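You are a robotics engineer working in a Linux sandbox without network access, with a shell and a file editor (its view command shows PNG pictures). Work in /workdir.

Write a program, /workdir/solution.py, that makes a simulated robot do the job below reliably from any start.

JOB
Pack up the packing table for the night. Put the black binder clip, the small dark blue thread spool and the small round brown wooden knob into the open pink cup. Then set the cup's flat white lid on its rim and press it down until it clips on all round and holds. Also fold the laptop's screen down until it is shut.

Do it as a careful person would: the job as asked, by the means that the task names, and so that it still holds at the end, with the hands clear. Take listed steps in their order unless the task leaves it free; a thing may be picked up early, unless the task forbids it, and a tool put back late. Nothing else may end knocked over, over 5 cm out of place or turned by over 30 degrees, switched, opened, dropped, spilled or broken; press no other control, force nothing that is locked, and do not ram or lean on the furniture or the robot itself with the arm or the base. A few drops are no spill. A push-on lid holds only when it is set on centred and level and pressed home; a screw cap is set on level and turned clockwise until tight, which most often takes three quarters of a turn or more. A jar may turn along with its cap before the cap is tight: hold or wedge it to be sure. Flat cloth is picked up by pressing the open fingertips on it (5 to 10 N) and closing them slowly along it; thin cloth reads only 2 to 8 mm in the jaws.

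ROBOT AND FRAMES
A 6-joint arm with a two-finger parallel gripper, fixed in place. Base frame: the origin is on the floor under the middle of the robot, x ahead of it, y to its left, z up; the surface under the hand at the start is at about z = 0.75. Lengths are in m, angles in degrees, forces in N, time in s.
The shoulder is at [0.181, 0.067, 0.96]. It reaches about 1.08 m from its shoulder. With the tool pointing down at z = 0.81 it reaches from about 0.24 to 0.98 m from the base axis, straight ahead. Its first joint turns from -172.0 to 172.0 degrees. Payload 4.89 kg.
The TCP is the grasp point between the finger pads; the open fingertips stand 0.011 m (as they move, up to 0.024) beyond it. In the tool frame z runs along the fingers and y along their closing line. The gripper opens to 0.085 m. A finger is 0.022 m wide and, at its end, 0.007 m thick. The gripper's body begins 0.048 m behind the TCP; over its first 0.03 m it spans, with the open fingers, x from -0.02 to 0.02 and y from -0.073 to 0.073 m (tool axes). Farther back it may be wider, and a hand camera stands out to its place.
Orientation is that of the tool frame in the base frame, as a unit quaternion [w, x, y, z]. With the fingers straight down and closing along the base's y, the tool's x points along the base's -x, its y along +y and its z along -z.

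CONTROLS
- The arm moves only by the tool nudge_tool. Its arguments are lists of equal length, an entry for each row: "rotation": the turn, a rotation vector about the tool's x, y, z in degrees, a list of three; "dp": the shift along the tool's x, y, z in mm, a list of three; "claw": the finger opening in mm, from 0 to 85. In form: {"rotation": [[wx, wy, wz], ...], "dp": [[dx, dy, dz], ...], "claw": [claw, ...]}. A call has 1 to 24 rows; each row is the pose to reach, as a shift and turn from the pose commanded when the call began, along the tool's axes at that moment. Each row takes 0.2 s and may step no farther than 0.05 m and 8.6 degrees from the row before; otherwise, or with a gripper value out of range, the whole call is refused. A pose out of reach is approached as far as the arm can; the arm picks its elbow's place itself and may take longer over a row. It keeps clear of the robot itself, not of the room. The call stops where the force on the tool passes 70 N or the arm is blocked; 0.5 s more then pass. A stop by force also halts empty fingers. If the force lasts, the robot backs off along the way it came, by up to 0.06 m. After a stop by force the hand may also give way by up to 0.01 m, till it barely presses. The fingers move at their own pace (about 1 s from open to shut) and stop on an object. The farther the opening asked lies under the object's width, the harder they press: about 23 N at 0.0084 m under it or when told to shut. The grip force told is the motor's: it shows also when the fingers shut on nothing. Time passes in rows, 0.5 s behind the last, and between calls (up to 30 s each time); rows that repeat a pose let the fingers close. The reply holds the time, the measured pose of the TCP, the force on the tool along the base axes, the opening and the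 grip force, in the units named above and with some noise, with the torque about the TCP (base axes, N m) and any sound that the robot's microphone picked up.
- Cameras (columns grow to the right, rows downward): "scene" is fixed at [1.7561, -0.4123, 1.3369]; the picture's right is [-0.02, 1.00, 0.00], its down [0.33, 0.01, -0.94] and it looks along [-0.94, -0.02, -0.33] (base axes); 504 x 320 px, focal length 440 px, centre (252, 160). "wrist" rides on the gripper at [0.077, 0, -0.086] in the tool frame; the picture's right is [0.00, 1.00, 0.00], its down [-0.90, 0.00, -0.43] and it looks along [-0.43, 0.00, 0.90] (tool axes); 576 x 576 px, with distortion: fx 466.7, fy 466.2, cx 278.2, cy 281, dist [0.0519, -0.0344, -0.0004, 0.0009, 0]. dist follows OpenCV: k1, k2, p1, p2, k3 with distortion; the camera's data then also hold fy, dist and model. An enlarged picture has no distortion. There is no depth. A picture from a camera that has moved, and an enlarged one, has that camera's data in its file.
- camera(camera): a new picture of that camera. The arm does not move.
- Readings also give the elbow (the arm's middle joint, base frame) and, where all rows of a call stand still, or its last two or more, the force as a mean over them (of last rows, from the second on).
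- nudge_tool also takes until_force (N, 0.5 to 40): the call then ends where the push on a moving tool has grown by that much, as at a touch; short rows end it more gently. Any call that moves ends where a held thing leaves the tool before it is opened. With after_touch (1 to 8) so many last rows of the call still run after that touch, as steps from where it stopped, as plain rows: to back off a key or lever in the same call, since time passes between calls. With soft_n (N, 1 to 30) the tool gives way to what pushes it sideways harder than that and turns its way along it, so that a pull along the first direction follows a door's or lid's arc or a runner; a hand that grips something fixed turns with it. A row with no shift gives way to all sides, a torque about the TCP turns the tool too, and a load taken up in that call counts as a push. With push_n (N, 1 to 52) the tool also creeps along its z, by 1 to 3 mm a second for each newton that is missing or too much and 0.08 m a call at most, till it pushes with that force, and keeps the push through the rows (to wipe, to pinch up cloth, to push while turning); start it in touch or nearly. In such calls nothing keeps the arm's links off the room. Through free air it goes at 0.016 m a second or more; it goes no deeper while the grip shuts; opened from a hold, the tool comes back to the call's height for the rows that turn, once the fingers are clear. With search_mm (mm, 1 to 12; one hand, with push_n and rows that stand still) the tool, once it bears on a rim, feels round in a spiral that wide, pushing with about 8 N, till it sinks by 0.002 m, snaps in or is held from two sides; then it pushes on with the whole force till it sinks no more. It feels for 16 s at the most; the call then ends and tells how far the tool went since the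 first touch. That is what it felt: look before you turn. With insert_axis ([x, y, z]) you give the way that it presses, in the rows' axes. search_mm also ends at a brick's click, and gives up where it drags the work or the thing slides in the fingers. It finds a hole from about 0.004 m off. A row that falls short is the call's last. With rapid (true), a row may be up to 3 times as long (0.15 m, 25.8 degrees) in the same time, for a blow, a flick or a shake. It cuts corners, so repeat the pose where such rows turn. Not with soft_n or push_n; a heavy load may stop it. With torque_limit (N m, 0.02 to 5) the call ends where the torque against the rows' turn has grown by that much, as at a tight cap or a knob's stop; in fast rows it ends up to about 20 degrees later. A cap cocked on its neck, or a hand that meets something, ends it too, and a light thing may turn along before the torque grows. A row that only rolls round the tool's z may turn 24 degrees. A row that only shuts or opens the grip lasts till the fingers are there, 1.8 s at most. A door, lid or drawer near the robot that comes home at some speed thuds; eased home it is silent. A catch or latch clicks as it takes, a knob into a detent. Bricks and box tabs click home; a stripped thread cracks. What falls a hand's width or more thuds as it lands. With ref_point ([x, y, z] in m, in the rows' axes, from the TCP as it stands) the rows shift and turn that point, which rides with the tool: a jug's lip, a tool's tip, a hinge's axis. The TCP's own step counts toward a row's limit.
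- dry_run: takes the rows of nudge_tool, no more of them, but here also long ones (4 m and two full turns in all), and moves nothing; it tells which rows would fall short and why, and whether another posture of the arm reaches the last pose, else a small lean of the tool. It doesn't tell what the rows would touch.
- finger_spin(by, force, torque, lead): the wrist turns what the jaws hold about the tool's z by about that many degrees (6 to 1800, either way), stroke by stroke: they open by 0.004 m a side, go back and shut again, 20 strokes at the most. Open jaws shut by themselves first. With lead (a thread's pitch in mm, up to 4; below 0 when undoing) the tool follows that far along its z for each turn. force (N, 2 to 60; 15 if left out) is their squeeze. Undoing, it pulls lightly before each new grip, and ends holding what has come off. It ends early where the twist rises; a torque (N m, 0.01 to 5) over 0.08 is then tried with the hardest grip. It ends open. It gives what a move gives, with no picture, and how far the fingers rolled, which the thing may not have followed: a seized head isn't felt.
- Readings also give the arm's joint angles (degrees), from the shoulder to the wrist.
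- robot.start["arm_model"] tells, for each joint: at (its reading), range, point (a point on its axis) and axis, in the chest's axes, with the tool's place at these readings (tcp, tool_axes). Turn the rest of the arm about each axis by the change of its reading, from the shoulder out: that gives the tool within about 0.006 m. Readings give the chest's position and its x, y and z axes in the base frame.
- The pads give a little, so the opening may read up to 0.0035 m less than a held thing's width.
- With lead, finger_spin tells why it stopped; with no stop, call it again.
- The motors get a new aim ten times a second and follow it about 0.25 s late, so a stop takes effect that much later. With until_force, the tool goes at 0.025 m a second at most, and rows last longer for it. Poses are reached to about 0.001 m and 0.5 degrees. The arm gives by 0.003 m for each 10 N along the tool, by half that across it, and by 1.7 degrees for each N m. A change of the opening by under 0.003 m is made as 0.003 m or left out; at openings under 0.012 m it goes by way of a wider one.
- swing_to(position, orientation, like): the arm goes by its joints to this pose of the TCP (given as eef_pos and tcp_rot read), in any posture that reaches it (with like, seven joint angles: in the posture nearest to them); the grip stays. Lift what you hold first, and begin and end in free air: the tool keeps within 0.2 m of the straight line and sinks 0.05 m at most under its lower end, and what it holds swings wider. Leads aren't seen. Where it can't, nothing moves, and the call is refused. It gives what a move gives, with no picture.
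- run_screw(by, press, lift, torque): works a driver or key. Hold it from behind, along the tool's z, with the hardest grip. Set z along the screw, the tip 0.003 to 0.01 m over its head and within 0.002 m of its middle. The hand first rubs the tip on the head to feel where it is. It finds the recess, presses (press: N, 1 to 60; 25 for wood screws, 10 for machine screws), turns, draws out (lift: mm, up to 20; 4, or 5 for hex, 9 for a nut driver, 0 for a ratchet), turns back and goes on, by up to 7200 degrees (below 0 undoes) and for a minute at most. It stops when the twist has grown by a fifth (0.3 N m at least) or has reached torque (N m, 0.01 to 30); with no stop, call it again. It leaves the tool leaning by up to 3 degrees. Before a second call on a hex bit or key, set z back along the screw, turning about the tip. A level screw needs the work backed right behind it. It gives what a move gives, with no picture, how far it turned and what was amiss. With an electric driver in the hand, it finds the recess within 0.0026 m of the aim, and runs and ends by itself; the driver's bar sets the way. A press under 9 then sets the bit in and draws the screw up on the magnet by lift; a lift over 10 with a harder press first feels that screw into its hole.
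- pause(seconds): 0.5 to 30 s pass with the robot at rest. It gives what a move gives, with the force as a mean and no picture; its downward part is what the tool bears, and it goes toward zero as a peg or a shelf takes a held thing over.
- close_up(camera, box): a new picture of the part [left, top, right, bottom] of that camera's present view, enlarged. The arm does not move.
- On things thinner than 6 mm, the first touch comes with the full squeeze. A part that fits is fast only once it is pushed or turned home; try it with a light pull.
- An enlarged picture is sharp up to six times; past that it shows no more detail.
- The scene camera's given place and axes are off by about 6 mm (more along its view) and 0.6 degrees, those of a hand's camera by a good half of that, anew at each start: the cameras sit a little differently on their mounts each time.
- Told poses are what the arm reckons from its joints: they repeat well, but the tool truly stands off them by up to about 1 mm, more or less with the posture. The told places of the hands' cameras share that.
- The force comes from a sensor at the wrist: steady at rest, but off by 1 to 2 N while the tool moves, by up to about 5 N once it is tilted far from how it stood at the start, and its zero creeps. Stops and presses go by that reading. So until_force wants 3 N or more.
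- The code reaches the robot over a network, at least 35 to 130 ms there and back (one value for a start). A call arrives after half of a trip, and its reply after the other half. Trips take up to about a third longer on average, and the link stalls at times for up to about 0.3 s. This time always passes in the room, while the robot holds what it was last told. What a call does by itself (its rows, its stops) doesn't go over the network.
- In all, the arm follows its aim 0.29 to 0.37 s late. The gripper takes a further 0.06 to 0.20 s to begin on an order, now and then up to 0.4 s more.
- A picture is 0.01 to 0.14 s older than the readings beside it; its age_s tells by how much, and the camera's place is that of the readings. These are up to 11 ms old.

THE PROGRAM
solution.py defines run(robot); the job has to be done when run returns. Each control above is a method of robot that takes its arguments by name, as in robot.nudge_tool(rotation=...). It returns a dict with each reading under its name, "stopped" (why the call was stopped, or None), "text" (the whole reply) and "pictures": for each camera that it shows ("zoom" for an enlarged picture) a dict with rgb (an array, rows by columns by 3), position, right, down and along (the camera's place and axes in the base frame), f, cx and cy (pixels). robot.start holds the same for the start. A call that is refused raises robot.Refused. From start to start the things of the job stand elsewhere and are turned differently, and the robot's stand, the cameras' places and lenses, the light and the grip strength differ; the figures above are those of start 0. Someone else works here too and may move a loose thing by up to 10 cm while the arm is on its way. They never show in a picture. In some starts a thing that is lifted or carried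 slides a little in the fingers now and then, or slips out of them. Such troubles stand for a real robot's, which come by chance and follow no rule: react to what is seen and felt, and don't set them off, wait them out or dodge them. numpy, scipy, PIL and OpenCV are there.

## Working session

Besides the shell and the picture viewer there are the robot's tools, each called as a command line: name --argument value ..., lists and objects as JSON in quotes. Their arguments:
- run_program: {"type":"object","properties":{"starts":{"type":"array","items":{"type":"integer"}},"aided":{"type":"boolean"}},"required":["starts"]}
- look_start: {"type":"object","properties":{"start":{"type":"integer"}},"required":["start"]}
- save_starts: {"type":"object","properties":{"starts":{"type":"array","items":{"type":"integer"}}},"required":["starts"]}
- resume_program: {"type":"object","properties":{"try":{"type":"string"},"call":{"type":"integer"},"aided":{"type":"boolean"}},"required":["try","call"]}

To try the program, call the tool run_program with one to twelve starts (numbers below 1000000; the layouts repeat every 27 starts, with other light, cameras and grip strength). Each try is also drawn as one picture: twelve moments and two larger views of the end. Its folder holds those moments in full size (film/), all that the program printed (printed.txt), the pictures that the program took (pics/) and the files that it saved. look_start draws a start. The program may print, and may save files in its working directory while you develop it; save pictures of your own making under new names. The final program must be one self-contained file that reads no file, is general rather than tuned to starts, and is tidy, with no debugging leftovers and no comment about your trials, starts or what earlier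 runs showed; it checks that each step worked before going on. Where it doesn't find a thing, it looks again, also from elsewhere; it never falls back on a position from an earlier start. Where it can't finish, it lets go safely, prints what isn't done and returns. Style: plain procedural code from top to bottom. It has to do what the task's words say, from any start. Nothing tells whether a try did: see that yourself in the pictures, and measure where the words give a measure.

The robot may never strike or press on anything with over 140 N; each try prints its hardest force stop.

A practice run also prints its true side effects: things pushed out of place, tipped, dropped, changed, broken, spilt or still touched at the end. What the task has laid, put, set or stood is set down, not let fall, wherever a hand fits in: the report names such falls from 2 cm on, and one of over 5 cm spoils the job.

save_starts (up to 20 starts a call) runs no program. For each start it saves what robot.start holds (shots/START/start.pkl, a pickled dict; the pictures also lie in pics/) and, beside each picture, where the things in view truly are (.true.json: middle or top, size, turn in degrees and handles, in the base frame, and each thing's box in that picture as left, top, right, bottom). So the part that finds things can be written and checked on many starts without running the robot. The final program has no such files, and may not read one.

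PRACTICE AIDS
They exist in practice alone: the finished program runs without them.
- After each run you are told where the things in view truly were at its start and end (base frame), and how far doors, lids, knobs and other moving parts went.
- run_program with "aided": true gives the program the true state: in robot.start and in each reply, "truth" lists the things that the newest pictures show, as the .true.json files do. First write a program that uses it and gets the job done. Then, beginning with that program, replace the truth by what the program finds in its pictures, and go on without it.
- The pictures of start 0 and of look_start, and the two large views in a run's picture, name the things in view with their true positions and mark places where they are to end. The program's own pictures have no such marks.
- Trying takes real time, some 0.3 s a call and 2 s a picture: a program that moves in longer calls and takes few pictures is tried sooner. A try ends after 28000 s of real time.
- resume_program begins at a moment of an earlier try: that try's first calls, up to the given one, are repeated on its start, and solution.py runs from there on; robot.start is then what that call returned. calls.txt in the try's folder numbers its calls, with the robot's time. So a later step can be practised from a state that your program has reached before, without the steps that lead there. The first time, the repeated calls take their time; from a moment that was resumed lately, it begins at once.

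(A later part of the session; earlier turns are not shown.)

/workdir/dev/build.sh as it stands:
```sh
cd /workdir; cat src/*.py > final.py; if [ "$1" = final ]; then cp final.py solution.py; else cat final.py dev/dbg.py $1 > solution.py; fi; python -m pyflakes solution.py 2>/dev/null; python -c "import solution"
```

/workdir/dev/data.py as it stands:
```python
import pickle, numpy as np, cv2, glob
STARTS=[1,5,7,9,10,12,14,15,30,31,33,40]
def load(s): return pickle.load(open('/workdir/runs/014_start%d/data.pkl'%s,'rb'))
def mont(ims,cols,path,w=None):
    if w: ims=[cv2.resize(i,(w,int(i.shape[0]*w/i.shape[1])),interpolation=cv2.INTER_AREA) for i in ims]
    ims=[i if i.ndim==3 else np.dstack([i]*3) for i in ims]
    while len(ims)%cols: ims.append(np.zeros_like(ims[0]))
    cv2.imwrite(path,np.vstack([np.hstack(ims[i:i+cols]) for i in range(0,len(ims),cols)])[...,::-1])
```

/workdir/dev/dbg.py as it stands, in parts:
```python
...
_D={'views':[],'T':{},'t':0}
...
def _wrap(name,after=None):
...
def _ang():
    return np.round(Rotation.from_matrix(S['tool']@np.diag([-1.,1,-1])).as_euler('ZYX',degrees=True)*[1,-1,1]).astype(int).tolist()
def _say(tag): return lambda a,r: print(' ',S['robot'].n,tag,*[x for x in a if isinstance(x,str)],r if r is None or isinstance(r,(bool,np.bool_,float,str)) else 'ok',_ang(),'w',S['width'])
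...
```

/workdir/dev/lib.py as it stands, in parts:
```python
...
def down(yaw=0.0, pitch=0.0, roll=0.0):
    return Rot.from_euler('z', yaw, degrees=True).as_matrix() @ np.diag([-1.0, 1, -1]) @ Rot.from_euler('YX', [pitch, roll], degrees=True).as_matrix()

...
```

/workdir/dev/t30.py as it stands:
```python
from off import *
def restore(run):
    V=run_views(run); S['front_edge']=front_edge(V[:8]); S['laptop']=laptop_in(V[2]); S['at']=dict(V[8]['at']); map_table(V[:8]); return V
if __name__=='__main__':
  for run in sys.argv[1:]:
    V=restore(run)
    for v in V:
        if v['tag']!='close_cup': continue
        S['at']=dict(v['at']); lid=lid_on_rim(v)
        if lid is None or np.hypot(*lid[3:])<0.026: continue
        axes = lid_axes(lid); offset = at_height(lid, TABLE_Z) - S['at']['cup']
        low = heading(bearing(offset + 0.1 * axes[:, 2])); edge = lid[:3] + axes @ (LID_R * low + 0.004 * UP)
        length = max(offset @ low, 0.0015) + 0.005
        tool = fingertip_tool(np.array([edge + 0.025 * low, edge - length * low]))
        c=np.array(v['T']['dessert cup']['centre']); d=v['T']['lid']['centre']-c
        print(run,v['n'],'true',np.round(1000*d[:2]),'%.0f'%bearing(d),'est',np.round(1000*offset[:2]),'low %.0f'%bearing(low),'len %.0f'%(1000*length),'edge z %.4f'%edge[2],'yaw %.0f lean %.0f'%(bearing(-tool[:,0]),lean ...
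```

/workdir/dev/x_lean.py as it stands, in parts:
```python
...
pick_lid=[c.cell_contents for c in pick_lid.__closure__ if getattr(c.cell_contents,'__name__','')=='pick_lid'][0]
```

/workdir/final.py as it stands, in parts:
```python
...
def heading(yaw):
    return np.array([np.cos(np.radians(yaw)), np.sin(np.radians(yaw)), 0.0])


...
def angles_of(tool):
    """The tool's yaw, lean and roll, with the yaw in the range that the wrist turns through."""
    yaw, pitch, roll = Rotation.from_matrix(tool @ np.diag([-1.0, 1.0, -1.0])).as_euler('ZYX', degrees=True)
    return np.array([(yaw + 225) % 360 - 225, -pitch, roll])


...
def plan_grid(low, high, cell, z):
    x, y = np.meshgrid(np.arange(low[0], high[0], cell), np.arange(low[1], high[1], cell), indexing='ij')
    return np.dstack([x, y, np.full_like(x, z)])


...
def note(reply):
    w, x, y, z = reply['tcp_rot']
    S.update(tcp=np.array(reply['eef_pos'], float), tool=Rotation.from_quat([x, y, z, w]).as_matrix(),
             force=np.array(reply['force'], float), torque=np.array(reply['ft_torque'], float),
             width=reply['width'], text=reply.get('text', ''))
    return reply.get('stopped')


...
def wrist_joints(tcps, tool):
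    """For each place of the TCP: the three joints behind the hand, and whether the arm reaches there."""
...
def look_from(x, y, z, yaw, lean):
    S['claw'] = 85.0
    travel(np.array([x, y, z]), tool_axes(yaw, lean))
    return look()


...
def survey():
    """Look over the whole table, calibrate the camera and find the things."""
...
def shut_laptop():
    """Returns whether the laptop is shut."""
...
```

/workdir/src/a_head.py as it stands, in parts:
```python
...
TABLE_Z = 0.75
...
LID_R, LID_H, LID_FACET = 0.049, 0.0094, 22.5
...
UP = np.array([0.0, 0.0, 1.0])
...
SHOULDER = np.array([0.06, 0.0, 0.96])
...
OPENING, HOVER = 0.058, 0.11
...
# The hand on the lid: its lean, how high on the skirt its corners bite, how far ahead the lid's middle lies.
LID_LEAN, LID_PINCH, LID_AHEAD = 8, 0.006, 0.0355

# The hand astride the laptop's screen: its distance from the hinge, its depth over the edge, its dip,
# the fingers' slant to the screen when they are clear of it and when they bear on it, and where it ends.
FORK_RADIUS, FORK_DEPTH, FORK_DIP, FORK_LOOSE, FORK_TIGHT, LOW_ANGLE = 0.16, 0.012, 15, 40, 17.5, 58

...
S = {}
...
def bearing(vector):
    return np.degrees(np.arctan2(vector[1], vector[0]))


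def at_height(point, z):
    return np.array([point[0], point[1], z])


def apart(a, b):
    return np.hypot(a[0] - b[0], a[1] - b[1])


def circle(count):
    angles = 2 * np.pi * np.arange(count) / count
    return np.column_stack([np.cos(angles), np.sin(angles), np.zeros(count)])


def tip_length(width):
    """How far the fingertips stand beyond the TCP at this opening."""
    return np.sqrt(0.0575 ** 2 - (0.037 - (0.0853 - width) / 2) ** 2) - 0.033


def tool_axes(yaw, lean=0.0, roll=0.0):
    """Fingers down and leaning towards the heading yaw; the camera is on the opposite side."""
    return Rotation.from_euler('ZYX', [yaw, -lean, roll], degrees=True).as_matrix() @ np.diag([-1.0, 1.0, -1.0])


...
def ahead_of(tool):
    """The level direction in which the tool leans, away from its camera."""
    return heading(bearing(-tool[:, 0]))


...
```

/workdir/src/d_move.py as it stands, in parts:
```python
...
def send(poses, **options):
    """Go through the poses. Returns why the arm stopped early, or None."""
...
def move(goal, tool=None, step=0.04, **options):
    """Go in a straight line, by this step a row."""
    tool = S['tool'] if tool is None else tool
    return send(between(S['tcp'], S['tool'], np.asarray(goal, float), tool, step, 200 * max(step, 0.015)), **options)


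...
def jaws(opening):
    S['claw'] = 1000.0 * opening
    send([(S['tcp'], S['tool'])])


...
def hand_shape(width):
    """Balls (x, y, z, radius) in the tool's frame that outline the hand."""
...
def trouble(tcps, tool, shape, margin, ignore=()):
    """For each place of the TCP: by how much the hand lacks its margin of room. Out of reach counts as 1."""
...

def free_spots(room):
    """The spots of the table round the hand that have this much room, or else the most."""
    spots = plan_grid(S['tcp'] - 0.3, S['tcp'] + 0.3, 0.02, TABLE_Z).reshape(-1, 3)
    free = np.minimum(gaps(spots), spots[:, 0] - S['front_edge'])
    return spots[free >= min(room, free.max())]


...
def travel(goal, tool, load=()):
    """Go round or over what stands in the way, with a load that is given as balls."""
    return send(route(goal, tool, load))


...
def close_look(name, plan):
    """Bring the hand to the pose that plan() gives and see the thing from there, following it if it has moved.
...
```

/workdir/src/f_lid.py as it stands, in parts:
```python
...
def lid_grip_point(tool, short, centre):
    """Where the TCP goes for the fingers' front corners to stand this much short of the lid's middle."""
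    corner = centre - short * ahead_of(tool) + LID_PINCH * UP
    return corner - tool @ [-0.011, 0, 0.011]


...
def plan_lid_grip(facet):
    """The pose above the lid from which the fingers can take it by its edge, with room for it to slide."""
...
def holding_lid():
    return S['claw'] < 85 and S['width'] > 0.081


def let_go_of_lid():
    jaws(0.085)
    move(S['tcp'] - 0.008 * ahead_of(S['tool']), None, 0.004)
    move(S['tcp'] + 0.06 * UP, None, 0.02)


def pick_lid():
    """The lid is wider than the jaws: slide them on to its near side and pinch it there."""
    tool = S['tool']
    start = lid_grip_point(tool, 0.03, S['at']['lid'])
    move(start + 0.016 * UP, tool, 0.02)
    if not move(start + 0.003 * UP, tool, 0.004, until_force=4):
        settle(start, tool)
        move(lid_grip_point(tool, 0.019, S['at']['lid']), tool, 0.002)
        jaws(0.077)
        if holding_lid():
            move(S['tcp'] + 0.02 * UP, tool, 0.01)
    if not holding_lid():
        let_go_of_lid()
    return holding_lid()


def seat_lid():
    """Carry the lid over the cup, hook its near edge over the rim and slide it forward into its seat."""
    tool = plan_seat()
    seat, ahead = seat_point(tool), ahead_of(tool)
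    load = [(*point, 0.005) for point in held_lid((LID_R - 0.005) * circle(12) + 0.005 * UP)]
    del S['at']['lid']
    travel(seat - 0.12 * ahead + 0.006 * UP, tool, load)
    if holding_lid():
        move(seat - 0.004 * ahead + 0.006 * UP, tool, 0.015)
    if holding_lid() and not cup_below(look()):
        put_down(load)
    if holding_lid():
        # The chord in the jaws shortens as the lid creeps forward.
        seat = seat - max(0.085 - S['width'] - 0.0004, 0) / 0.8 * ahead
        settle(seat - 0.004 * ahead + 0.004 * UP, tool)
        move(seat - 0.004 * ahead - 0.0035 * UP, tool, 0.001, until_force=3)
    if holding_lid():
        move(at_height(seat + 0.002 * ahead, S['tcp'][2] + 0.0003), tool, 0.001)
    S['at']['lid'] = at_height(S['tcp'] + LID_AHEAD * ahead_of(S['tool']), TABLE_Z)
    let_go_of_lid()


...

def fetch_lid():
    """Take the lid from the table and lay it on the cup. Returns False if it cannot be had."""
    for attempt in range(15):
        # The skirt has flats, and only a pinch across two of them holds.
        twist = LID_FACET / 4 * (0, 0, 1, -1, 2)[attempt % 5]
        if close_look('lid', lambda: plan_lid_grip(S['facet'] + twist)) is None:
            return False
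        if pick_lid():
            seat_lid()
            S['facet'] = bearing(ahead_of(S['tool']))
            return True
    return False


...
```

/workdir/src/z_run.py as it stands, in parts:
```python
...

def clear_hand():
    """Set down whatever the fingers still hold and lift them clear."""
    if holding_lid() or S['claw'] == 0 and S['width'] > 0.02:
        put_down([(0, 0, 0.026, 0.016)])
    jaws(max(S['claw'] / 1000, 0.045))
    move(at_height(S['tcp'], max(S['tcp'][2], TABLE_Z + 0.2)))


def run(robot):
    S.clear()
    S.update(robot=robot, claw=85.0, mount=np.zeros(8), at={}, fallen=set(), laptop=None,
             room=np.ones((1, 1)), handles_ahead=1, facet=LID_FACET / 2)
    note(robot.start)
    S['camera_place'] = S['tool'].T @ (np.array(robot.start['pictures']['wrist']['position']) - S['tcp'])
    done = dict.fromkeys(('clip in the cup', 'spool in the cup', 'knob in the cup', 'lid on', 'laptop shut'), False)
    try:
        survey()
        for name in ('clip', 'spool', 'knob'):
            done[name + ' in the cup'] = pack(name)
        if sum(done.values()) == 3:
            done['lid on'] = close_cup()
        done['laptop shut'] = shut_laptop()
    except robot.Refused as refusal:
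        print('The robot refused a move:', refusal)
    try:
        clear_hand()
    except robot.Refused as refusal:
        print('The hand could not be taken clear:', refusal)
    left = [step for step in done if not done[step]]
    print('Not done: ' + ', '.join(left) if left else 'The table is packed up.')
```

View /tmp/m.png

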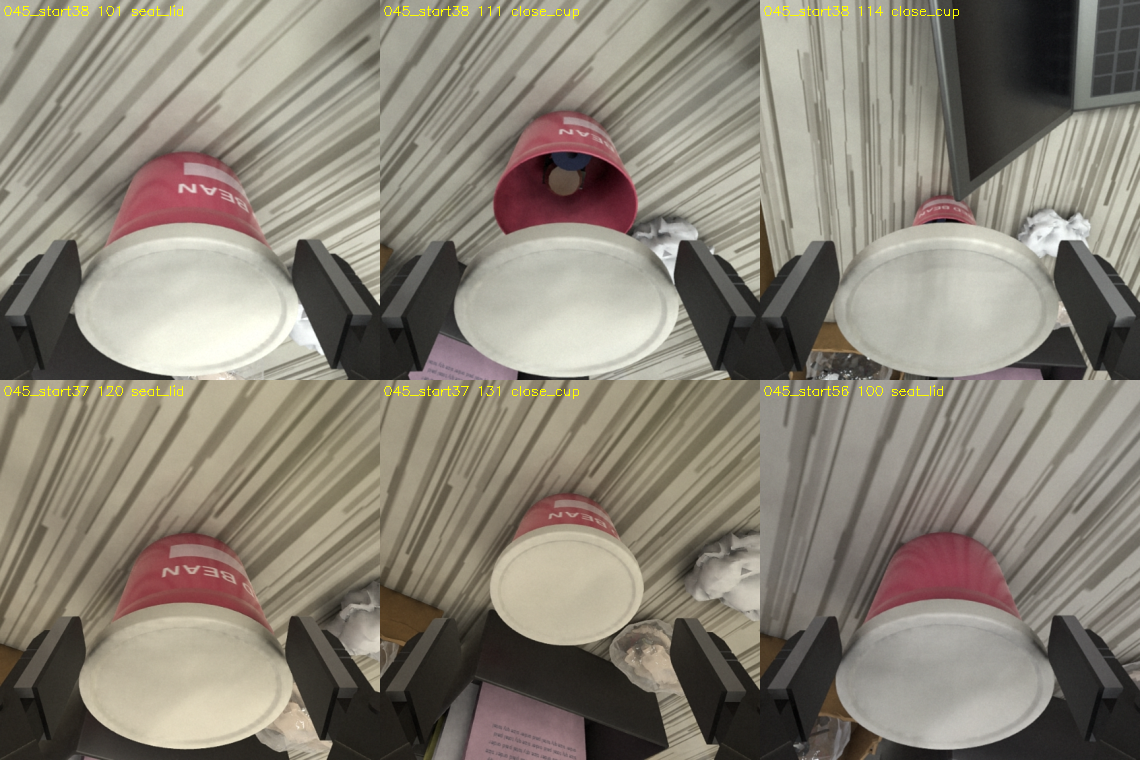

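```bash
cd /workdir && python - <<'E'
p='src/f_lid.py'; s=open(p).read()
s=s.replace('''def let_go_of_lid():
    jaws(0.085)
    move(S['tcp'] - 0.008 * ahead_of(S['tool']), None, 0.004)
    move(S['tcp'] + 0.06 * UP, None, 0.02)
''','''def let_go_of_lid(sink=0.0):
    """The lid may stay wedged in the open jaws: strip them off downward, and feel afterwards whether it did."""
    jaws(0.085)
    move(S['tcp'] - sink * UP, None, 0.003, until_force=5)
    move(S['tcp'] - 0.008 * ahead_of(S['tool']), None, 0.004)
    move(S['tcp'] + (0.06 + sink) * UP, None, 0.02)
    jaws(0.077)
''')
s=s.replace('''        move(lid_grip_point(tool, 0.019, S['at']['lid']), tool, 0.002)
        jaws(0.077)
''','''        move(lid_grip_point(tool, 0.019, S['at']['lid']), tool, 0.002)
        move(S['tcp'] - 0.0005 * ahead_of(tool))
        jaws(0.077)
''')
s=s.replace('''    S['at']['lid'] = at_height(S['tcp'] + LID_AHEAD * ahead_of(S['tool']), TABLE_Z)
    let_go_of_lid()
''','''    S['at']['lid'] = at_height(S['tcp'] + LID_AHEAD * ahead_of(S['tool']), TABLE_Z)
    let_go_of_lid(0.011 if holding_lid() else 0.0)
''')
s=s.replace('''def fetch_lid():
    """Take the lid from the table and lay it on the cup. Returns False if it cannot be had."""
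    for attempt in range(15):
        # The skirt has flats, and only a pinch across two of them holds.
        twist = LID_FACET / 4 * (0, 0, 1, -1, 2)[attempt % 5]
        if close_look('lid', lambda: plan_lid_grip(S['facet'] + twist)) is None:
            return False
        if pick_lid():
            seat_lid()
            S['facet'] = bearing(ahead_of(S['tool']))
            return True
    return False
''','''def skirt_point(tool, side):
    """Where the TCP goes for the fingertips to stand on the table astride the lid's skirt, left or right."""
    return S['at']['lid'] + side * (LID_R - 0.002) * tool[:, 1] - tool @ [0.011, 0, tip_length(0.02)]


def plan_skirt_grip():
    """The pose above the lid from which the leaning fingers can come down astride its skirt."""
    outward = bearing(S['at']['lid'] - SHOULDER)

    def cost(option):
        tool = tool_axes(option[0], FLIP_LEANS[0])
        way = skirt_point(tool, option[1]) + np.outer([0.003, 0.05, HOVER], UP)
        return 1000 * trouble(way, tool, hand_shape(0.025), 0.018, ['lid']).sum() + 0.04 * abs(option[0] - outward)

    yaw, S['skirt_side'] = min(product(range(-165, 76, 15), (-1, 1)), key=cost)
    tool = tool_axes(yaw, FLIP_LEANS[0])
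    return skirt_point(tool, S['skirt_side']) + HOVER * UP, tool


def turn_lid_over(side):
    """Carry the lid by its skirt to a free spot, roll it past upright, stand it down and let it tip over."""
    middle = np.array([0.011, -side * (LID_R - 0.002), tip_length(0.02)]) + 0.002 * S['tool'][2]
    load = [(*point, 0.005) for point in middle + (LID_R - 0.005) * circle(12) @ S['tool']]

    def cost(spot):
        tool = tool_axes(bearing(spot - SHOULDER), FLIP_LEANS[1])
        lack = trouble([spot + 0.045 * UP - tool @ middle - k * tool[:, 2] for k in (0, 0.07)],
                       tool, hand_shape(0.085), 0.03)
        return 20 * lack.sum() + apart(spot, S['tcp'])

    del S['at']['lid']
    spot = min(free_spots(LID_R + 0.05, 0.8), key=cost)
    tools = [tool_axes(bearing(spot - SHOULDER), lean) for lean in np.linspace(*FLIP_LEANS, 21)]
    stand = spot + (0.002 + LID_R * np.sin(np.radians(FLIP_LEANS[0] - FLIP_LEANS[1]))) * UP - tools[-1] @ middle
    if not (travel(spot + 0.065 * UP - tools[0] @ middle, tools[0], load)
            or send([(spot + 0.065 * UP - tool @ middle, tool) for tool in tools]) or move(stand, None, 0.004)):
        jaws(0.085)
        move(stand + 0.06 * ahead_of(tools[-1]) - 0.006 * UP, None, 0.003)
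    S['at']['lid'] = at_height(S['tcp'], TABLE_Z)
    move(S['tcp'] + 0.1 * UP)


def lid_lies_top_up():
    """Feel whether a finger sinks into the lid; if so it is upside down and is turned over."""
    for _ in range(4):
        if close_look('lid', plan_skirt_grip) is None:
            break
        tool, point = S['tool'], skirt_point(S['tool'], S['skirt_side'])
        S['claw'] = 25.0
        move(point + 0.02 * UP, tool, 0.015)
        move(point, tool, 0.002, until_force=3)
        top_up = S['tcp'][2] > point[2] + 0.55 * LID_H
        if not top_up:
            move(point + 0.0025 * UP, tool)
            jaws(0)
        move(point + 0.03 * UP, tool, 0.01)
        if top_up:
            return True
        if S['width'] > 0.001:
            turn_lid_over(S['skirt_side'])
    return False


def fetch_lid():
    """Take the lid from the table and lay it on the cup. Returns False if it cannot be had."""
    for attempt in range(15):
        # The skirt has flats, and only a pinch across two of them holds.
        twist = LID_FACET / 4 * (0, 0, 1, -1, 2)[attempt % 5]
        if ('lid' in S['fallen'] and not lid_lies_top_up()
                or close_look('lid', lambda: plan_lid_grip(S['facet'] + twist)) is None):
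            return False
        S['fallen'].add('lid')
        if pick_lid():
            for _ in range(3):
                if holding_lid():
                    seat_lid()
            S['facet'] = bearing(ahead_of(S['tool']))
            return not holding_lid()
    return False
''')
open(p,'w').write(s)
p='src/d_move.py'; s=open(p).read()
s=s.replace('''def free_spots(room):
    """The spots of the table round the hand that have this much room, or else the most."""
    spots = plan_grid(S['tcp'] - 0.3, S['tcp'] + 0.3, 0.02, TABLE_Z).reshape(-1, 3)
''','''def free_spots(room, reach=0.3):
    """The spots of the table round the hand that have this much room, or else the most."""
    spots = plan_grid(S['tcp'] - reach, S['tcp'] + reach, 0.02, TABLE_Z).reshape(-1, 3)
''')
open(p,'w').write(s)
p='src/a_head.py'; s=open(p).read()
s=s.replace('''LID_LEAN, LID_PINCH, LID_AHEAD = 8, 0.006, 0.0355
''','''LID_LEAN, LID_PINCH, LID_AHEAD = 8, 0.006, 0.0355

# The hand's lean before and after it turns over a lid that has fallen upside down.
FLIP_LEANS = (40, -78)
''')
open(p,'w').write(s)
p='src/z_run.py'; s=open(p).read()
s=s.replace("""        done['laptop shut'] = shut_laptop()
""","""        clear_hand()
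        done['laptop shut'] = shut_laptop()
""")
open(p,'w').write(s)
E
cat dev/x_lean.py; cat dev/mkstate.py
```

```text
def _state():
    r=S['robot']._r.camera(camera='scene'); _D['T'].update({t['name']:t for t in r['truth']})
    r=S['robot']._r.camera(camera='wrist'); _D['T'].update({t['name']:t for t in r['truth']})
    L=_D['T']['lid']; c=np.array(_D['T']['dessert cup']['centre']); d=np.array(L['centre'])-at_height(c,0.75)
    return L,c,d,'[r%.0f a%.0f z%.0f t%d]'%(1000*np.hypot(*d[:2]),bearing(d),1000*d[2],L['tilt'])
def _run(robot):
    S.clear()
    S.update(robot=robot, claw=85.0, mount=np.zeros(8), at={}, fallen=set(), laptop=None, room=np.ones((1, 1)), handles_ahead=1,facet=LID_FACET/2)
    note(robot.start)
    S['camera_place'] = S['tool'].T @ (np.array(robot.start['pictures']['wrist']['position']) - S['tcp'])
    survey(); close_look('cup',above_seat); c0=S['at']['cup']
    for dist,side in ((0.07,40),(0.065,-160),(0.06,75),(0.06,110),(0.055,-100)):
        for k in range(4):
            L,c,d,txt=_state(); S['at']['lid']=at_height(L['centre'],TABLE_Z); S['at']['cup']=at_height(c,TABLE_Z)
            S['claw']=85.0; travel(*plan_lid_grip(L['yaw']+11.25))
            if pick_lid(): break
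        if not holding_lid(): print('no lid'); return
        S['at'].pop('lid'); tool=tool_axes(side if side<100 else 88,12); a=ahead_of(tool)
        if dist<0: tool=tool_axes(bearing(a),lean_of(tool)+8)
        seat=seat_point(tool)
        move(at_height(S['tcp'],seat[2]+0.02),None,0.02); travel(seat-dist*a+0.03*UP,tool,[(0,0,0,0.01)]); move(S['tcp']-0.025*UP)
        jaws(0.085); move(S['tcp']-0.01*a,None,0.005); move(S['tcp']+0.06*UP,None,0.02)
        travel(*above_seat()); look_from(*(S['at']['cup']-0.1*heading(-60))[:2],1.05,-60,0); L,c,d,txt=_state(); out='drop %.0f %.0f: %s'%(1000*dist,side,txt)
        find_fallen_lid()
        L,c,d,txt=_state(); out+=' -> '+txt+' cup %.0f'%(1000*apart(c,c0))
        print(out)
        if L['tilt']>3 or d[2]>0.02: return
pick_lid=[c.cell_contents for c in pick_lid.__closure__ if getattr(c.cell_contents,'__name__','')=='pick_lid'][0]
"""mkstate.py run n -> dev/state.py with the program's state at picture n"""
from off import *
from t30 import restore
import base64, zlib
V=restore(sys.argv[1]); v=[v for v in V if v['n']<=int(sys.argv[2])][-1]
st={k:S[k] for k in ('mount','cast','front_edge','laptop','camera_place')}
st.update(room=S['room'].astype(np.float16),at=v['at'],fallen=set(),handles_ahead=1,facet=LID_FACET/2,claw=85.0)
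open('/workdir/dev/state.py','w').write('''
import base64, zlib
def _restore(robot):
    S.clear(); S.update(pickle.loads(zlib.decompress(base64.b64decode(%r))),robot=robot); S['room']=S['room'].astype(float); note(robot.start)
def _lid(tag):
    r=S['robot']._r.camera(camera='wrist'); T={t['name']:t for t in r['truth']}; _D['T'].update(T); T=_D['T']
    L=T['lid']; c=np.array(T['dessert cup']['centre']); d=np.array(L['centre'])-at_height(c,0.75)
    print(tag,np.round(1000*d).astype(int).tolist(),'t',L['tilt'],'cup',c[:2],T['dessert cup']['tilt'],'F',S['force'],np.round(S['tcp'],4))
'''%base64.b64encode(zlib.compress(pickle.dumps(st))))
```

```bash
cd /workdir && python - <<'E'
p='src/f_lid.py'; s=open(p).read()
s=s.replace('''        if close_look('lid', plan_skirt_grip) is None:
            break
        tool, point = S['tool'], skirt_point(S['tool'], S['skirt_side'])
        S['claw'] = 25.0
        move(point + 0.02 * UP, tool, 0.015)
''','''        if close_look('lid', lambda: plan_lid_grip(S['facet'])) is None:
            break
        tool, side = plan_skirt_grip()
        point = skirt_point(tool, side)
        S['claw'] = 25.0
        travel(point + 0.08 * UP, tool)
        move(point + 0.02 * UP, tool, 0.015)
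''')
s=s.replace("turn_lid_over(S['skirt_side'])","turn_lid_over(side)")
s=s.replace('''    """The pose above the lid from which the leaning fingers can come down astride its skirt."""
''','''    """The leaning tool that comes down astride the lid's skirt with most room, and on which side."""
''')
s=s.replace('''    yaw, S['skirt_side'] = min(product(range(-165, 76, 15), (-1, 1)), key=cost)
    tool = tool_axes(yaw, FLIP_LEANS[0])
    return skirt_point(tool, S['skirt_side']) + HOVER * UP, tool
''','''    yaw, side = min(product(range(-165, 76, 15), (-1, 1)), key=cost)
    return tool_axes(yaw, FLIP_LEANS[0]), side
''')
s=s.replace("np.outer([0.003, 0.05, HOVER], UP)","np.outer([0.003, 0.04, 0.08], UP)")
open(p,'w').write(s)
E
cat > dev/x_flip.py <<'E'
def _state(save=None):
    r=S['robot']._r.camera(camera='scene'); _D['T'].update({t['name']:t for t in r['truth']})
    if save: cv2.imwrite(save,r['pictures']['scene']['rgb'][...,::-1])
    r=S['robot']._r.camera(camera='wrist'); _D['T'].update({t['name']:t for t in r['truth']})
    L=_D['T']['lid']
    return L,'[%s t%d]'%(L['centre'],L['tilt'])
_wrap('turn_lid_over',lambda a,r: print('  turned',a,_ang(),np.round(S['tcp'],3),_state()[1]))
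_wrap('lid_lies_top_up',_say('top_up'))
def _flip_down(spot,yaw):
    for k in range(4):
        L,txt=_state(); S['at']['lid']=at_height(L['centre'],TABLE_Z)
        S['claw']=85.0; travel(*plan_lid_grip(L['yaw']+11.25))
        if pick_lid(): break
    if not holding_lid(): print('no lid'); return False
    S['at'].pop('lid'); tool=tool_axes(yaw,8)
    travel(at_height(spot,0.87),tool,[(0,0,0,0.01)])
    tool=tool_axes(yaw,-80); move(at_height(spot,0.87),tool,0.02)
    move(at_height(spot,0.838),tool,0.004); move(S['tcp']+0.035*heading(yaw)-0.012*UP,tool,0.003)
    jaws(0.085); move(S['tcp']+0.06*heading(yaw)+0.01*UP,tool,0.005); move(S['tcp']+0.1*UP)
    look_from(*(spot-0.03*heading(yaw))[:2],1.05,yaw,0); L,txt=_state(); print('made',txt)
    S['at']['lid']=at_height(L['centre'],TABLE_Z)
    return L['tilt']>170
def _run(robot):
    S.clear()
    S.update(robot=robot, claw=85.0, mount=np.zeros(8), at={}, fallen=set(), laptop=None, room=np.ones((1, 1)), handles_ahead=1,facet=LID_FACET/2)
    note(robot.start)
    S['camera_place'] = S['tool'].T @ (np.array(robot.start['pictures']['wrist']['position']) - S['tcp'])
    survey(); close_look('cup',above_seat)
    for k in range(3):
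        spots=free_spots(0.09,0.8); spots=spots[(spots[:,1]>-0.5)&(spots[:,0]<0.42)]
        spot=spots[np.argmin(np.linalg.norm(spots-[0.33,-0.45,0.75],axis=1))]
        if _flip_down(spot,-75):
            lid_lies_top_up(); print('now',_state()[1])
E
sh dev/build.sh dev/x_flip.py
```

```text
(no output)
```

run_program --starts '[6]' --aided true

```text
start 6: the program ran to its end; ended at 371 s after 267 calls; force stops 0; side effects: none; picture: runs/046_start6/film.png
truly, at the start (base frame, m): binder clip middle [0.342, 0.047, 0.758], turned -93.0 degrees; dessert cup middle [0.521, -0.749, 0.785], turned 19.0 degrees; thread spool middle [0.503, -0.094, 0.765], turned -170.0 degrees; drawer knob middle [0.405, -0.74, 0.762], turned 149.0 degrees; laptop lid middle [0.557, -0.387, 0.853], turned to 128.0 degrees (shut 0.0, open 135.0); laptop middle [0.73, -0.35, 0.757], turned 102.0 degrees
truly, at the end (base frame, m): 
truly, parts that move: laptop lid turns from 0 (shut) to 135 (open) degrees: 128 at the start, 128 to 128 on the way, 128 at the end; tag punch lever turns from 0 (shut) to 48 (open) degrees: -0 at the start, -0 to -0 on the way, -0 at the end; snap press ram slides from 0 (shut) to 60 (open) mm: -0 at the start, -0 to -0 on the way, -0 at the end
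  28 search clip True [-90, 0, 0] w 0.0851
found clip:14 spool:3 knob:2 cup:1 lid:2 True
  42 pick_lid True [-56, 8, 0] w 0.0848
made [[0.418, -0.511, 0.755] t180]
  turned (-1,) [10, 40, 0] [0.547 0.036 0.884] [[0.489, 0.073, 0.755] t180]
  turned (-1,) [9, 40, 0] [0.548 0.03  0.885] [[0.484, 0.068, 0.755] t180]
  turned (1,) [-8, 40, 0] [ 0.466 -0.003  1.005] [[0.47, -0.038, 0.755] t180]
  112 search lid True [0, 0, 0] w 0.0851
  turned (1,) [-10, 40, 0] [ 0.473 -0.013  0.983] [[0.458, -0.051, 0.755] t180]
  129 top_up False [-10, 40, 0] w 0.0851
now [[0.458, -0.051, 0.755] t180]
  141 pick_lid False [-110, 8, 0] w 0.0772
  155 pick_lid False [-108, 8, 0] w 0.0772
  169 pick_lid False [-42, 8, 0] w 0.0772
  183 pick_lid False [-42, 8, 0] w 0.0772
no lid
  197 pick_lid False [-42, 8, 0] w 0.0772
  211 pick_lid False [-42, 8, 0] w 0.0772
  225 pick_lid False [-42, 8, 1] w 0.0772
  237 pick_lid False [-42, 8, 0] w 0.0772
no lid
t 371.0 cpu 22 calls 237 pics 19
```

```bash
cd /workdir && sed -n 54,76p runs/046_start6/calls.txt | tr '\n' ';'; cat > /tmp/chk.py <<'E'
import sys; sys.path.insert(0,'/workdir/dev')
from off import *
from t30 import restore
V=restore('046_start6'); v=[v for v in V if v['tag']=='close_look'][1]; print(v['n']); S['at']=dict(v['at']); S['at']['lid']=np.array([0.418,-0.511,0.75])
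tool,side=plan_skirt_grip(); print(angles_of(tool),side)
S.update(tcp=skirt_point(tool,side)+0.03*UP,tool=tool,width=0.003,claw=0)
def send(poses,**k):
    print('send',len(poses))
    for p,t in poses: print('  ',np.round(p,3),np.round(angles_of(t)),wrist_joints(p[None],t)[1], np.round(wrist_joints(p[None],t)[0][0,:,2],2))
    S['tcp'],S['tool']=poses[-1]
np.set_printoptions(precision=3)
turn_lid_over(side)
E
python /tmp/chk.py | awk 'NR<4 || NR%3==0 || /send/'
```

```text
54 95.1 s camera;55 95.2 s camera;56 95.3 s camera;57 97.9 s nudge_tool;58 98.8 s nudge_tool;59 98.8 s camera;60 101.3 s nudge_tool;61 103.0 s nudge_tool;62 105.7 s nudge_tool;63 106.6 s nudge_tool;64 108.1 s nudge_tool;65 109.3 s nudge_tool;66 115.6 s nudge_tool;67 117.8 s nudge_tool;68 118.7 s nudge_tool;69 121.9 s nudge_tool;70 123.8 s nudge_tool;71 128.7 s nudge_tool;72 129.9 s nudge_tool;73 130.0 s camera;74 130.0 s camera;75 134.2 s nudge_tool;76 135.0 s nudge_tool;55
[-60.  40.   0.] -1Traceback (most recent call last):
  File "/tmp/chk.py", line 12, in <module>
    turn_lid_over(side)
    ~~~~~~~~~~~~~^^^^^^
  File "/workdir/src/f_lid.py", line 262, in turn_lid_over
    if not (travel(spot + 0.065 * UP - tools[0] @ middle, tools[0], load)
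            ~~~~~~^^^^^^^^^^^^^^^^^^^^^^^^^^^^^^^^^^^^^^^^^^^^^^^^^^^^^^^
  File "/workdir/src/d_move.py", line 157, in travel
    return send(route(goal, tool, load))
  File "/workdir/src/d_move.py", line 27, in send
    stopped = note(S['robot'].nudge_tool(
                   ~^^^^^^^^^
KeyError: 'robot'
```

```bash
cd /workdir && wc -l src/*.py && cat src/a_head.py src/b_cam.py
```

```text
  104 src/a_head.py
  125 src/b_cam.py
  385 src/c_find.py
  280 src/d_move.py
  171 src/e_items.py
  337 src/f_lid.py
   83 src/g_laptop.py
   33 src/z_run.py
 1518 total
"""Pack the table: clip, spool and knob into the cup, lid on, laptop shut."""
from itertools import product

import cv2
import numpy as np
from scipy.optimize import differential_evolution, least_squares
from scipy.spatial.transform import Rotation

# Sizes of the things, in metres.
TABLE_Z = 0.75
CUP_R, FOOT_R, RIM_Z = 0.045, 0.0372, 0.819
LID_R, LID_H, LID_FACET = 0.049, 0.0094, 22.5
LAPTOP_W, LAPTOP_D, DECK_Z, HINGE_Z = 0.32, 0.22, 0.764, 0.767
RADIUS = {'clip': 0.018, 'spool': 0.0135, 'knob': 0.014, 'cup': CUP_R, 'lid': LID_R}
HEIGHT = {'clip': 0.017, 'spool': 0.030, 'knob': 0.024, 'cup': RIM_Z - TABLE_Z, 'lid': LID_H}
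MIDDLE = {'clip': 0.011, 'spool': 0.016, 'knob': 0.014, 'cup': HEIGHT['cup']}
CLIP_PROFILE = ((-0.010, 0.0), (-0.008, 0.016), (0.005, 0.0125), (0.010, 0.002))
UP = np.array([0.0, 0.0, 1.0])

# Where the arm's first two joints meet.
SHOULDER = np.array([0.06, 0.0, 0.96])

# Poses to look over the table from: x, y, z, yaw, lean.
STATIONS = ((0.42, 0.0, 1.2, 0, -12), (0.36, -0.33, 1.2, 0, -8), (0.62, -0.42, 1.2, 0, -20),
            (0.38, -0.66, 1.2, -15, -8), (0.38, -0.66, 1.2, -80, 0),
            (0.40, -0.64, 1.06, -130, -10), (0.40, -0.64, 1.06, -60, -10), (0.40, -0.64, 1.06, 20, -10))
MORE_STATIONS = ((0.45, 0.15, 1.12, -90, 0), (0.45, -0.15, 1.12, 70, 0), (0.36, -0.1, 1.08, -20, 0),
                 (0.36, -0.42, 1.02, 0, 15), (0.34, -0.8, 1.1, -45, 0), (0.52, -0.7, 1.12, -70, 0))
MAP_LOW, MAP_HIGH, MAP_CELL = (0.1, -1.2), (1.0, 0.45), 0.005

# The least score of a sighting that is believed.
SURE = {'clip': 0.76, 'spool': 0.65, 'knob': 0.68, 'cup': 0.5, 'lid': 0.55}

# For the small things: the jaws' opening, the distance to look from, the fingertips' height
# over the table, and the spots to try in the cup, ahead of its axis (the clip's: towards its handles).
OPENING, HOVER = 0.058, 0.11
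GRIP_HEIGHT = {'clip': 0.006, 'spool': 0.014, 'knob': 0.010}
CUP_SPOTS = {'clip': (-0.008, -0.016, 0.004), 'spool': (0.013, -0.013, 0.0), 'knob': (-0.013, 0.013, 0.0)}

# The hand on the lid: its lean, how high on the skirt its corners bite, how far ahead the lid's middle lies.
LID_LEAN, LID_PINCH, LID_AHEAD = 8, 0.006, 0.0355

# The hand's lean before and after it turns over a lid that has fallen upside down.
FLIP_LEANS = (40, -78)

# The hand astride the laptop's screen: its distance from the hinge, its depth over the edge, its dip,
# the fingers' slant to the screen when they are clear of it and when they bear on it, and where it ends.
FORK_RADIUS, FORK_DEPTH, FORK_DIP, FORK_LOOSE, FORK_TIGHT, LOW_ANGLE = 0.16, 0.012, 15, 40, 17.5, 58

# The robot, its latest readings and what is known of the table.
S = {}


def heading(yaw):
    return np.array([np.cos(np.radians(yaw)), np.sin(np.radians(yaw)), 0.0])


def bearing(vector):
    return np.degrees(np.arctan2(vector[1], vector[0]))


def at_height(point, z):
    return np.array([point[0], point[1], z])


def apart(a, b):
    return np.hypot(a[0] - b[0], a[1] - b[1])


def circle(count):
    angles = 2 * np.pi * np.arange(count) / count
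    return np.column_stack([np.cos(angles), np.sin(angles), np.zeros(count)])


def tip_length(width):
    """How far the fingertips stand beyond the TCP at this opening."""
    return np.sqrt(0.0575 ** 2 - (0.037 - (0.0853 - width) / 2) ** 2) - 0.033


def tool_axes(yaw, lean=0.0, roll=0.0):
    """Fingers down and leaning towards the heading yaw; the camera is on the opposite side."""
    return Rotation.from_euler('ZYX', [yaw, -lean, roll], degrees=True).as_matrix() @ np.diag([-1.0, 1.0, -1.0])


def angles_of(tool):
    """The tool's yaw, lean and roll, with the yaw in the range that the wrist turns through."""
    yaw, pitch, roll = Rotation.from_matrix(tool @ np.diag([-1.0, 1.0, -1.0])).as_euler('ZYX', degrees=True)
    return np.array([(yaw + 225) % 360 - 225, -pitch, roll])


def yaws_along(line):
    """The yaws in the wrist's range that lie along this heading, either way."""
    return np.arange((line + 165) % 180 - 165, 76, 180)


def ahead_of(tool):
    """The level direction in which the tool leans, away from its camera."""
    return heading(bearing(-tool[:, 0]))


def lean_of(tool):
    return np.degrees(np.arcsin(abs(tool[2, 0])))


# ---------------------------------------------------------------- pictures

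def tones(rgb):
    """Log brightness, red over green and green over blue, against the table's white."""
    logs = np.log(cv2.GaussianBlur(rgb.astype(np.float32), (0, 0), 0.8) + 6)
    bright = logs.mean(axis=2)
    sound = rgb.max(axis=2) < 245
    white = np.median(logs[sound & (bright >= np.percentile(bright[sound], 65))], axis=0)
    cast = S.setdefault('cast', white - white.mean())
    logs = logs - cast - white.mean()
    return logs.mean(axis=2), logs[..., 0] - logs[..., 1], logs[..., 1] - logs[..., 2]


def mounted(view, mount):
    """The view with the camera's corrections applied: turn and shift on its mount, tilt to the table."""
    axes = view['told_axes']
    tilt = Rotation.from_rotvec([mount[6], mount[7], 0]).as_matrix()
    return dict(view, axes=tilt @ axes @ Rotation.from_rotvec(mount[:3]).as_matrix(),
                eye=view['told_eye'] + axes @ mount[3:6])


def make_view(picture, tcp, tool, width):
    axes = np.column_stack([picture['right'], picture['down'], picture['along']])
    view = {'told_axes': Rotation.from_matrix(axes).as_matrix(),
            'told_eye': tcp + tool @ S['camera_place'],
            'lens': np.array([[picture['f'], 0, picture['cx']],
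                              [0, picture['fy'], picture['cy']], [0, 0, 1]]),
            'dist': np.array(picture['dist'], float)}
    view['bright'], view['red'], view['yellow'] = tones(picture['rgb'])
    view = mounted(view, S['mount'])
    view['open'] = np.ones(view['bright'].shape, np.uint8)
    half, tip = width / 2, tip_length(width) + 0.005
    for side in (-1, 1):
        finger = [(sign * x, side * y, z) for sign in (-1, 1) for x, y, z in (
            (0.014, half - 0.003, tip), (0.014, half + 0.018, tip), (0.02, 0.078, -0.03),
            (0.014, half - 0.003, -0.025), (0.02, 0.0, -0.06), (0.02, 0.078, -0.06))]
        outline = cv2.convexHull(project(view, tcp + finger @ tool.T).astype(np.int32))
        cv2.fillConvexPoly(view['open'], outline, 0)
    if width < OPENING - 0.003:
        load = list(product((-0.016, 0.016), (-half, half), (-0.03, tip + 0.008)))
        cv2.fillConvexPoly(view['open'], cv2.convexHull(project(view, tcp + load @ tool.T).astype(np.int32)), 0)
    return view


def project(view, points):
    local = (np.asarray(points, float) - view['eye']) @ view['axes']
    x, y = np.moveaxis(np.clip(local[..., :2] / np.maximum(local[..., 2:], 1e-3), -1.2, 1.2), -1, 0)
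    k1, k2, p1, p2, k3 = view['dist']
    r2 = x * x + y * y
    gain = 1 + r2 * (k1 + r2 * (k2 + r2 * k3))
    bent = np.stack([x * gain + 2 * p1 * x * y + p2 * (r2 + 2 * x * x),
                     y * gain + 2 * p2 * x * y + p1 * (r2 + 2 * y * y)], axis=-1)
    return bent * np.diag(view['lens'])[:2] + view['lens'][:2, 2]


def on_plane(view, pixels, z):
    flat = cv2.undistortPoints(np.asarray(pixels, float).reshape(-1, 1, 2), view['lens'], view['dist'])
    rays = np.column_stack([flat[:, 0], np.ones(len(flat))]) @ view['axes'].T
    return view['eye'] + rays * (z - view['eye'][2]) / np.minimum(rays[:, 2:], -0.05)


def sample(image, pixels):
    """The image's values at an array of pixels; 0 outside it."""
    grid = np.asarray(pixels, np.float32).reshape(len(pixels), -1, 2)
    return cv2.remap(image, grid, None, cv2.INTER_LINEAR).reshape(np.shape(pixels)[:-1])


def plan_grid(low, high, cell, z):
    x, y = np.meshgrid(np.arange(low[0], high[0], cell), np.arange(low[1], high[1], cell), indexing='ij')
    return np.dstack([x, y, np.full_like(x, z)])


def table_like(view):
    return (view['bright'] > -1.15) & (np.abs(view['red']) < 0.12) & (np.abs(view['yellow']) < 0.16)


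def grain_matches(views):
    """Pixels at which pairs of views show the same spot of the table's grain."""
    middle = np.median([on_plane(view, view['lens'][:2, 2], TABLE_Z)[0] for view in views], axis=0)
    grid = plan_grid(middle - 0.3, middle + 0.3, 0.001, TABLE_Z)
    grains, masks, pairs = [], [], []
    for view in views:
        pixels = project(view, grid)
        plan = sample(view['bright'], pixels)
        grains.append(cv2.GaussianBlur(plan, (0, 0), 0.8) - cv2.GaussianBlur(plan, (0, 0), 4))
        mask = cv2.erode(sample(view['open'] & table_like(view), pixels), np.ones((25, 25), np.uint8))
        masks.append(np.pad(mask[27:-27, 27:-27], 27))
    for i in range(len(views)):
        for j in range(i):
            corners = cv2.goodFeaturesToTrack(grains[i], 80, 0.002, 12, mask=masks[i] & masks[j], blockSize=9)
            first, second = [], []
            for col, row in [] if corners is None else corners[:, 0].astype(int):
                fit = cv2.matchTemplate(grains[j][row - 26:row + 27, col - 26:col + 27],
                                        grains[i][row - 12:row + 13, col - 12:col + 13], cv2.TM_CCOEFF_NORMED)
                a, b = np.unravel_index(fit.argmax(), fit.shape)
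                if fit[a, b] < 0.85 or min(a, b) < 1 or max(a, b) > 27:
                    continue
                peak = fit[a - 1:a + 2, b - 1:b + 2]
                slope = np.array([peak[2, 1] - peak[0, 1], peak[1, 2] - peak[1, 0]]) / 2
                cross = (peak[2, 2] + peak[0, 0] - peak[2, 0] - peak[0, 2]) / 4
                curve = np.array([[peak[:, 1] @ [1, -2, 1], cross], [cross, peak[1] @ [1, -2, 1]]])
                if np.linalg.eigvalsh(curve).max() < -0.006:
                    shift = np.array([a, b]) - 14 - np.linalg.solve(curve, slope)
                    first.append(grid[row, col])
                    second.append(grid[row, col] + 0.001 * at_height(shift, 0))
            if first:
                pairs.append((i, j, project(views[i], first), project(views[j], second)))
    return pairs


def calibrate(views):
    """Find how the camera truly sits: the grain has to lie alike in all views."""
    pairs = grain_matches(views)

    def misfit(mount):
        seen = [mounted(view, mount) for view in views]
        gaps = [1000 * (on_plane(seen[i], a, TABLE_Z) - on_plane(seen[j], b, TABLE_Z))[:, :2].ravel()
                for i, j, a, b in pairs]
        return np.concatenate(gaps + [mount[:6] / 0.02, mount[6:] / 0.002])

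    for scale in (2.0, 0.4):
        S['mount'] = least_squares(misfit, S['mount'], loss='cauchy', f_scale=scale, x_scale=0.003).x
    return np.sum(np.abs(misfit(S['mount'])) < 0.5) > 200
```

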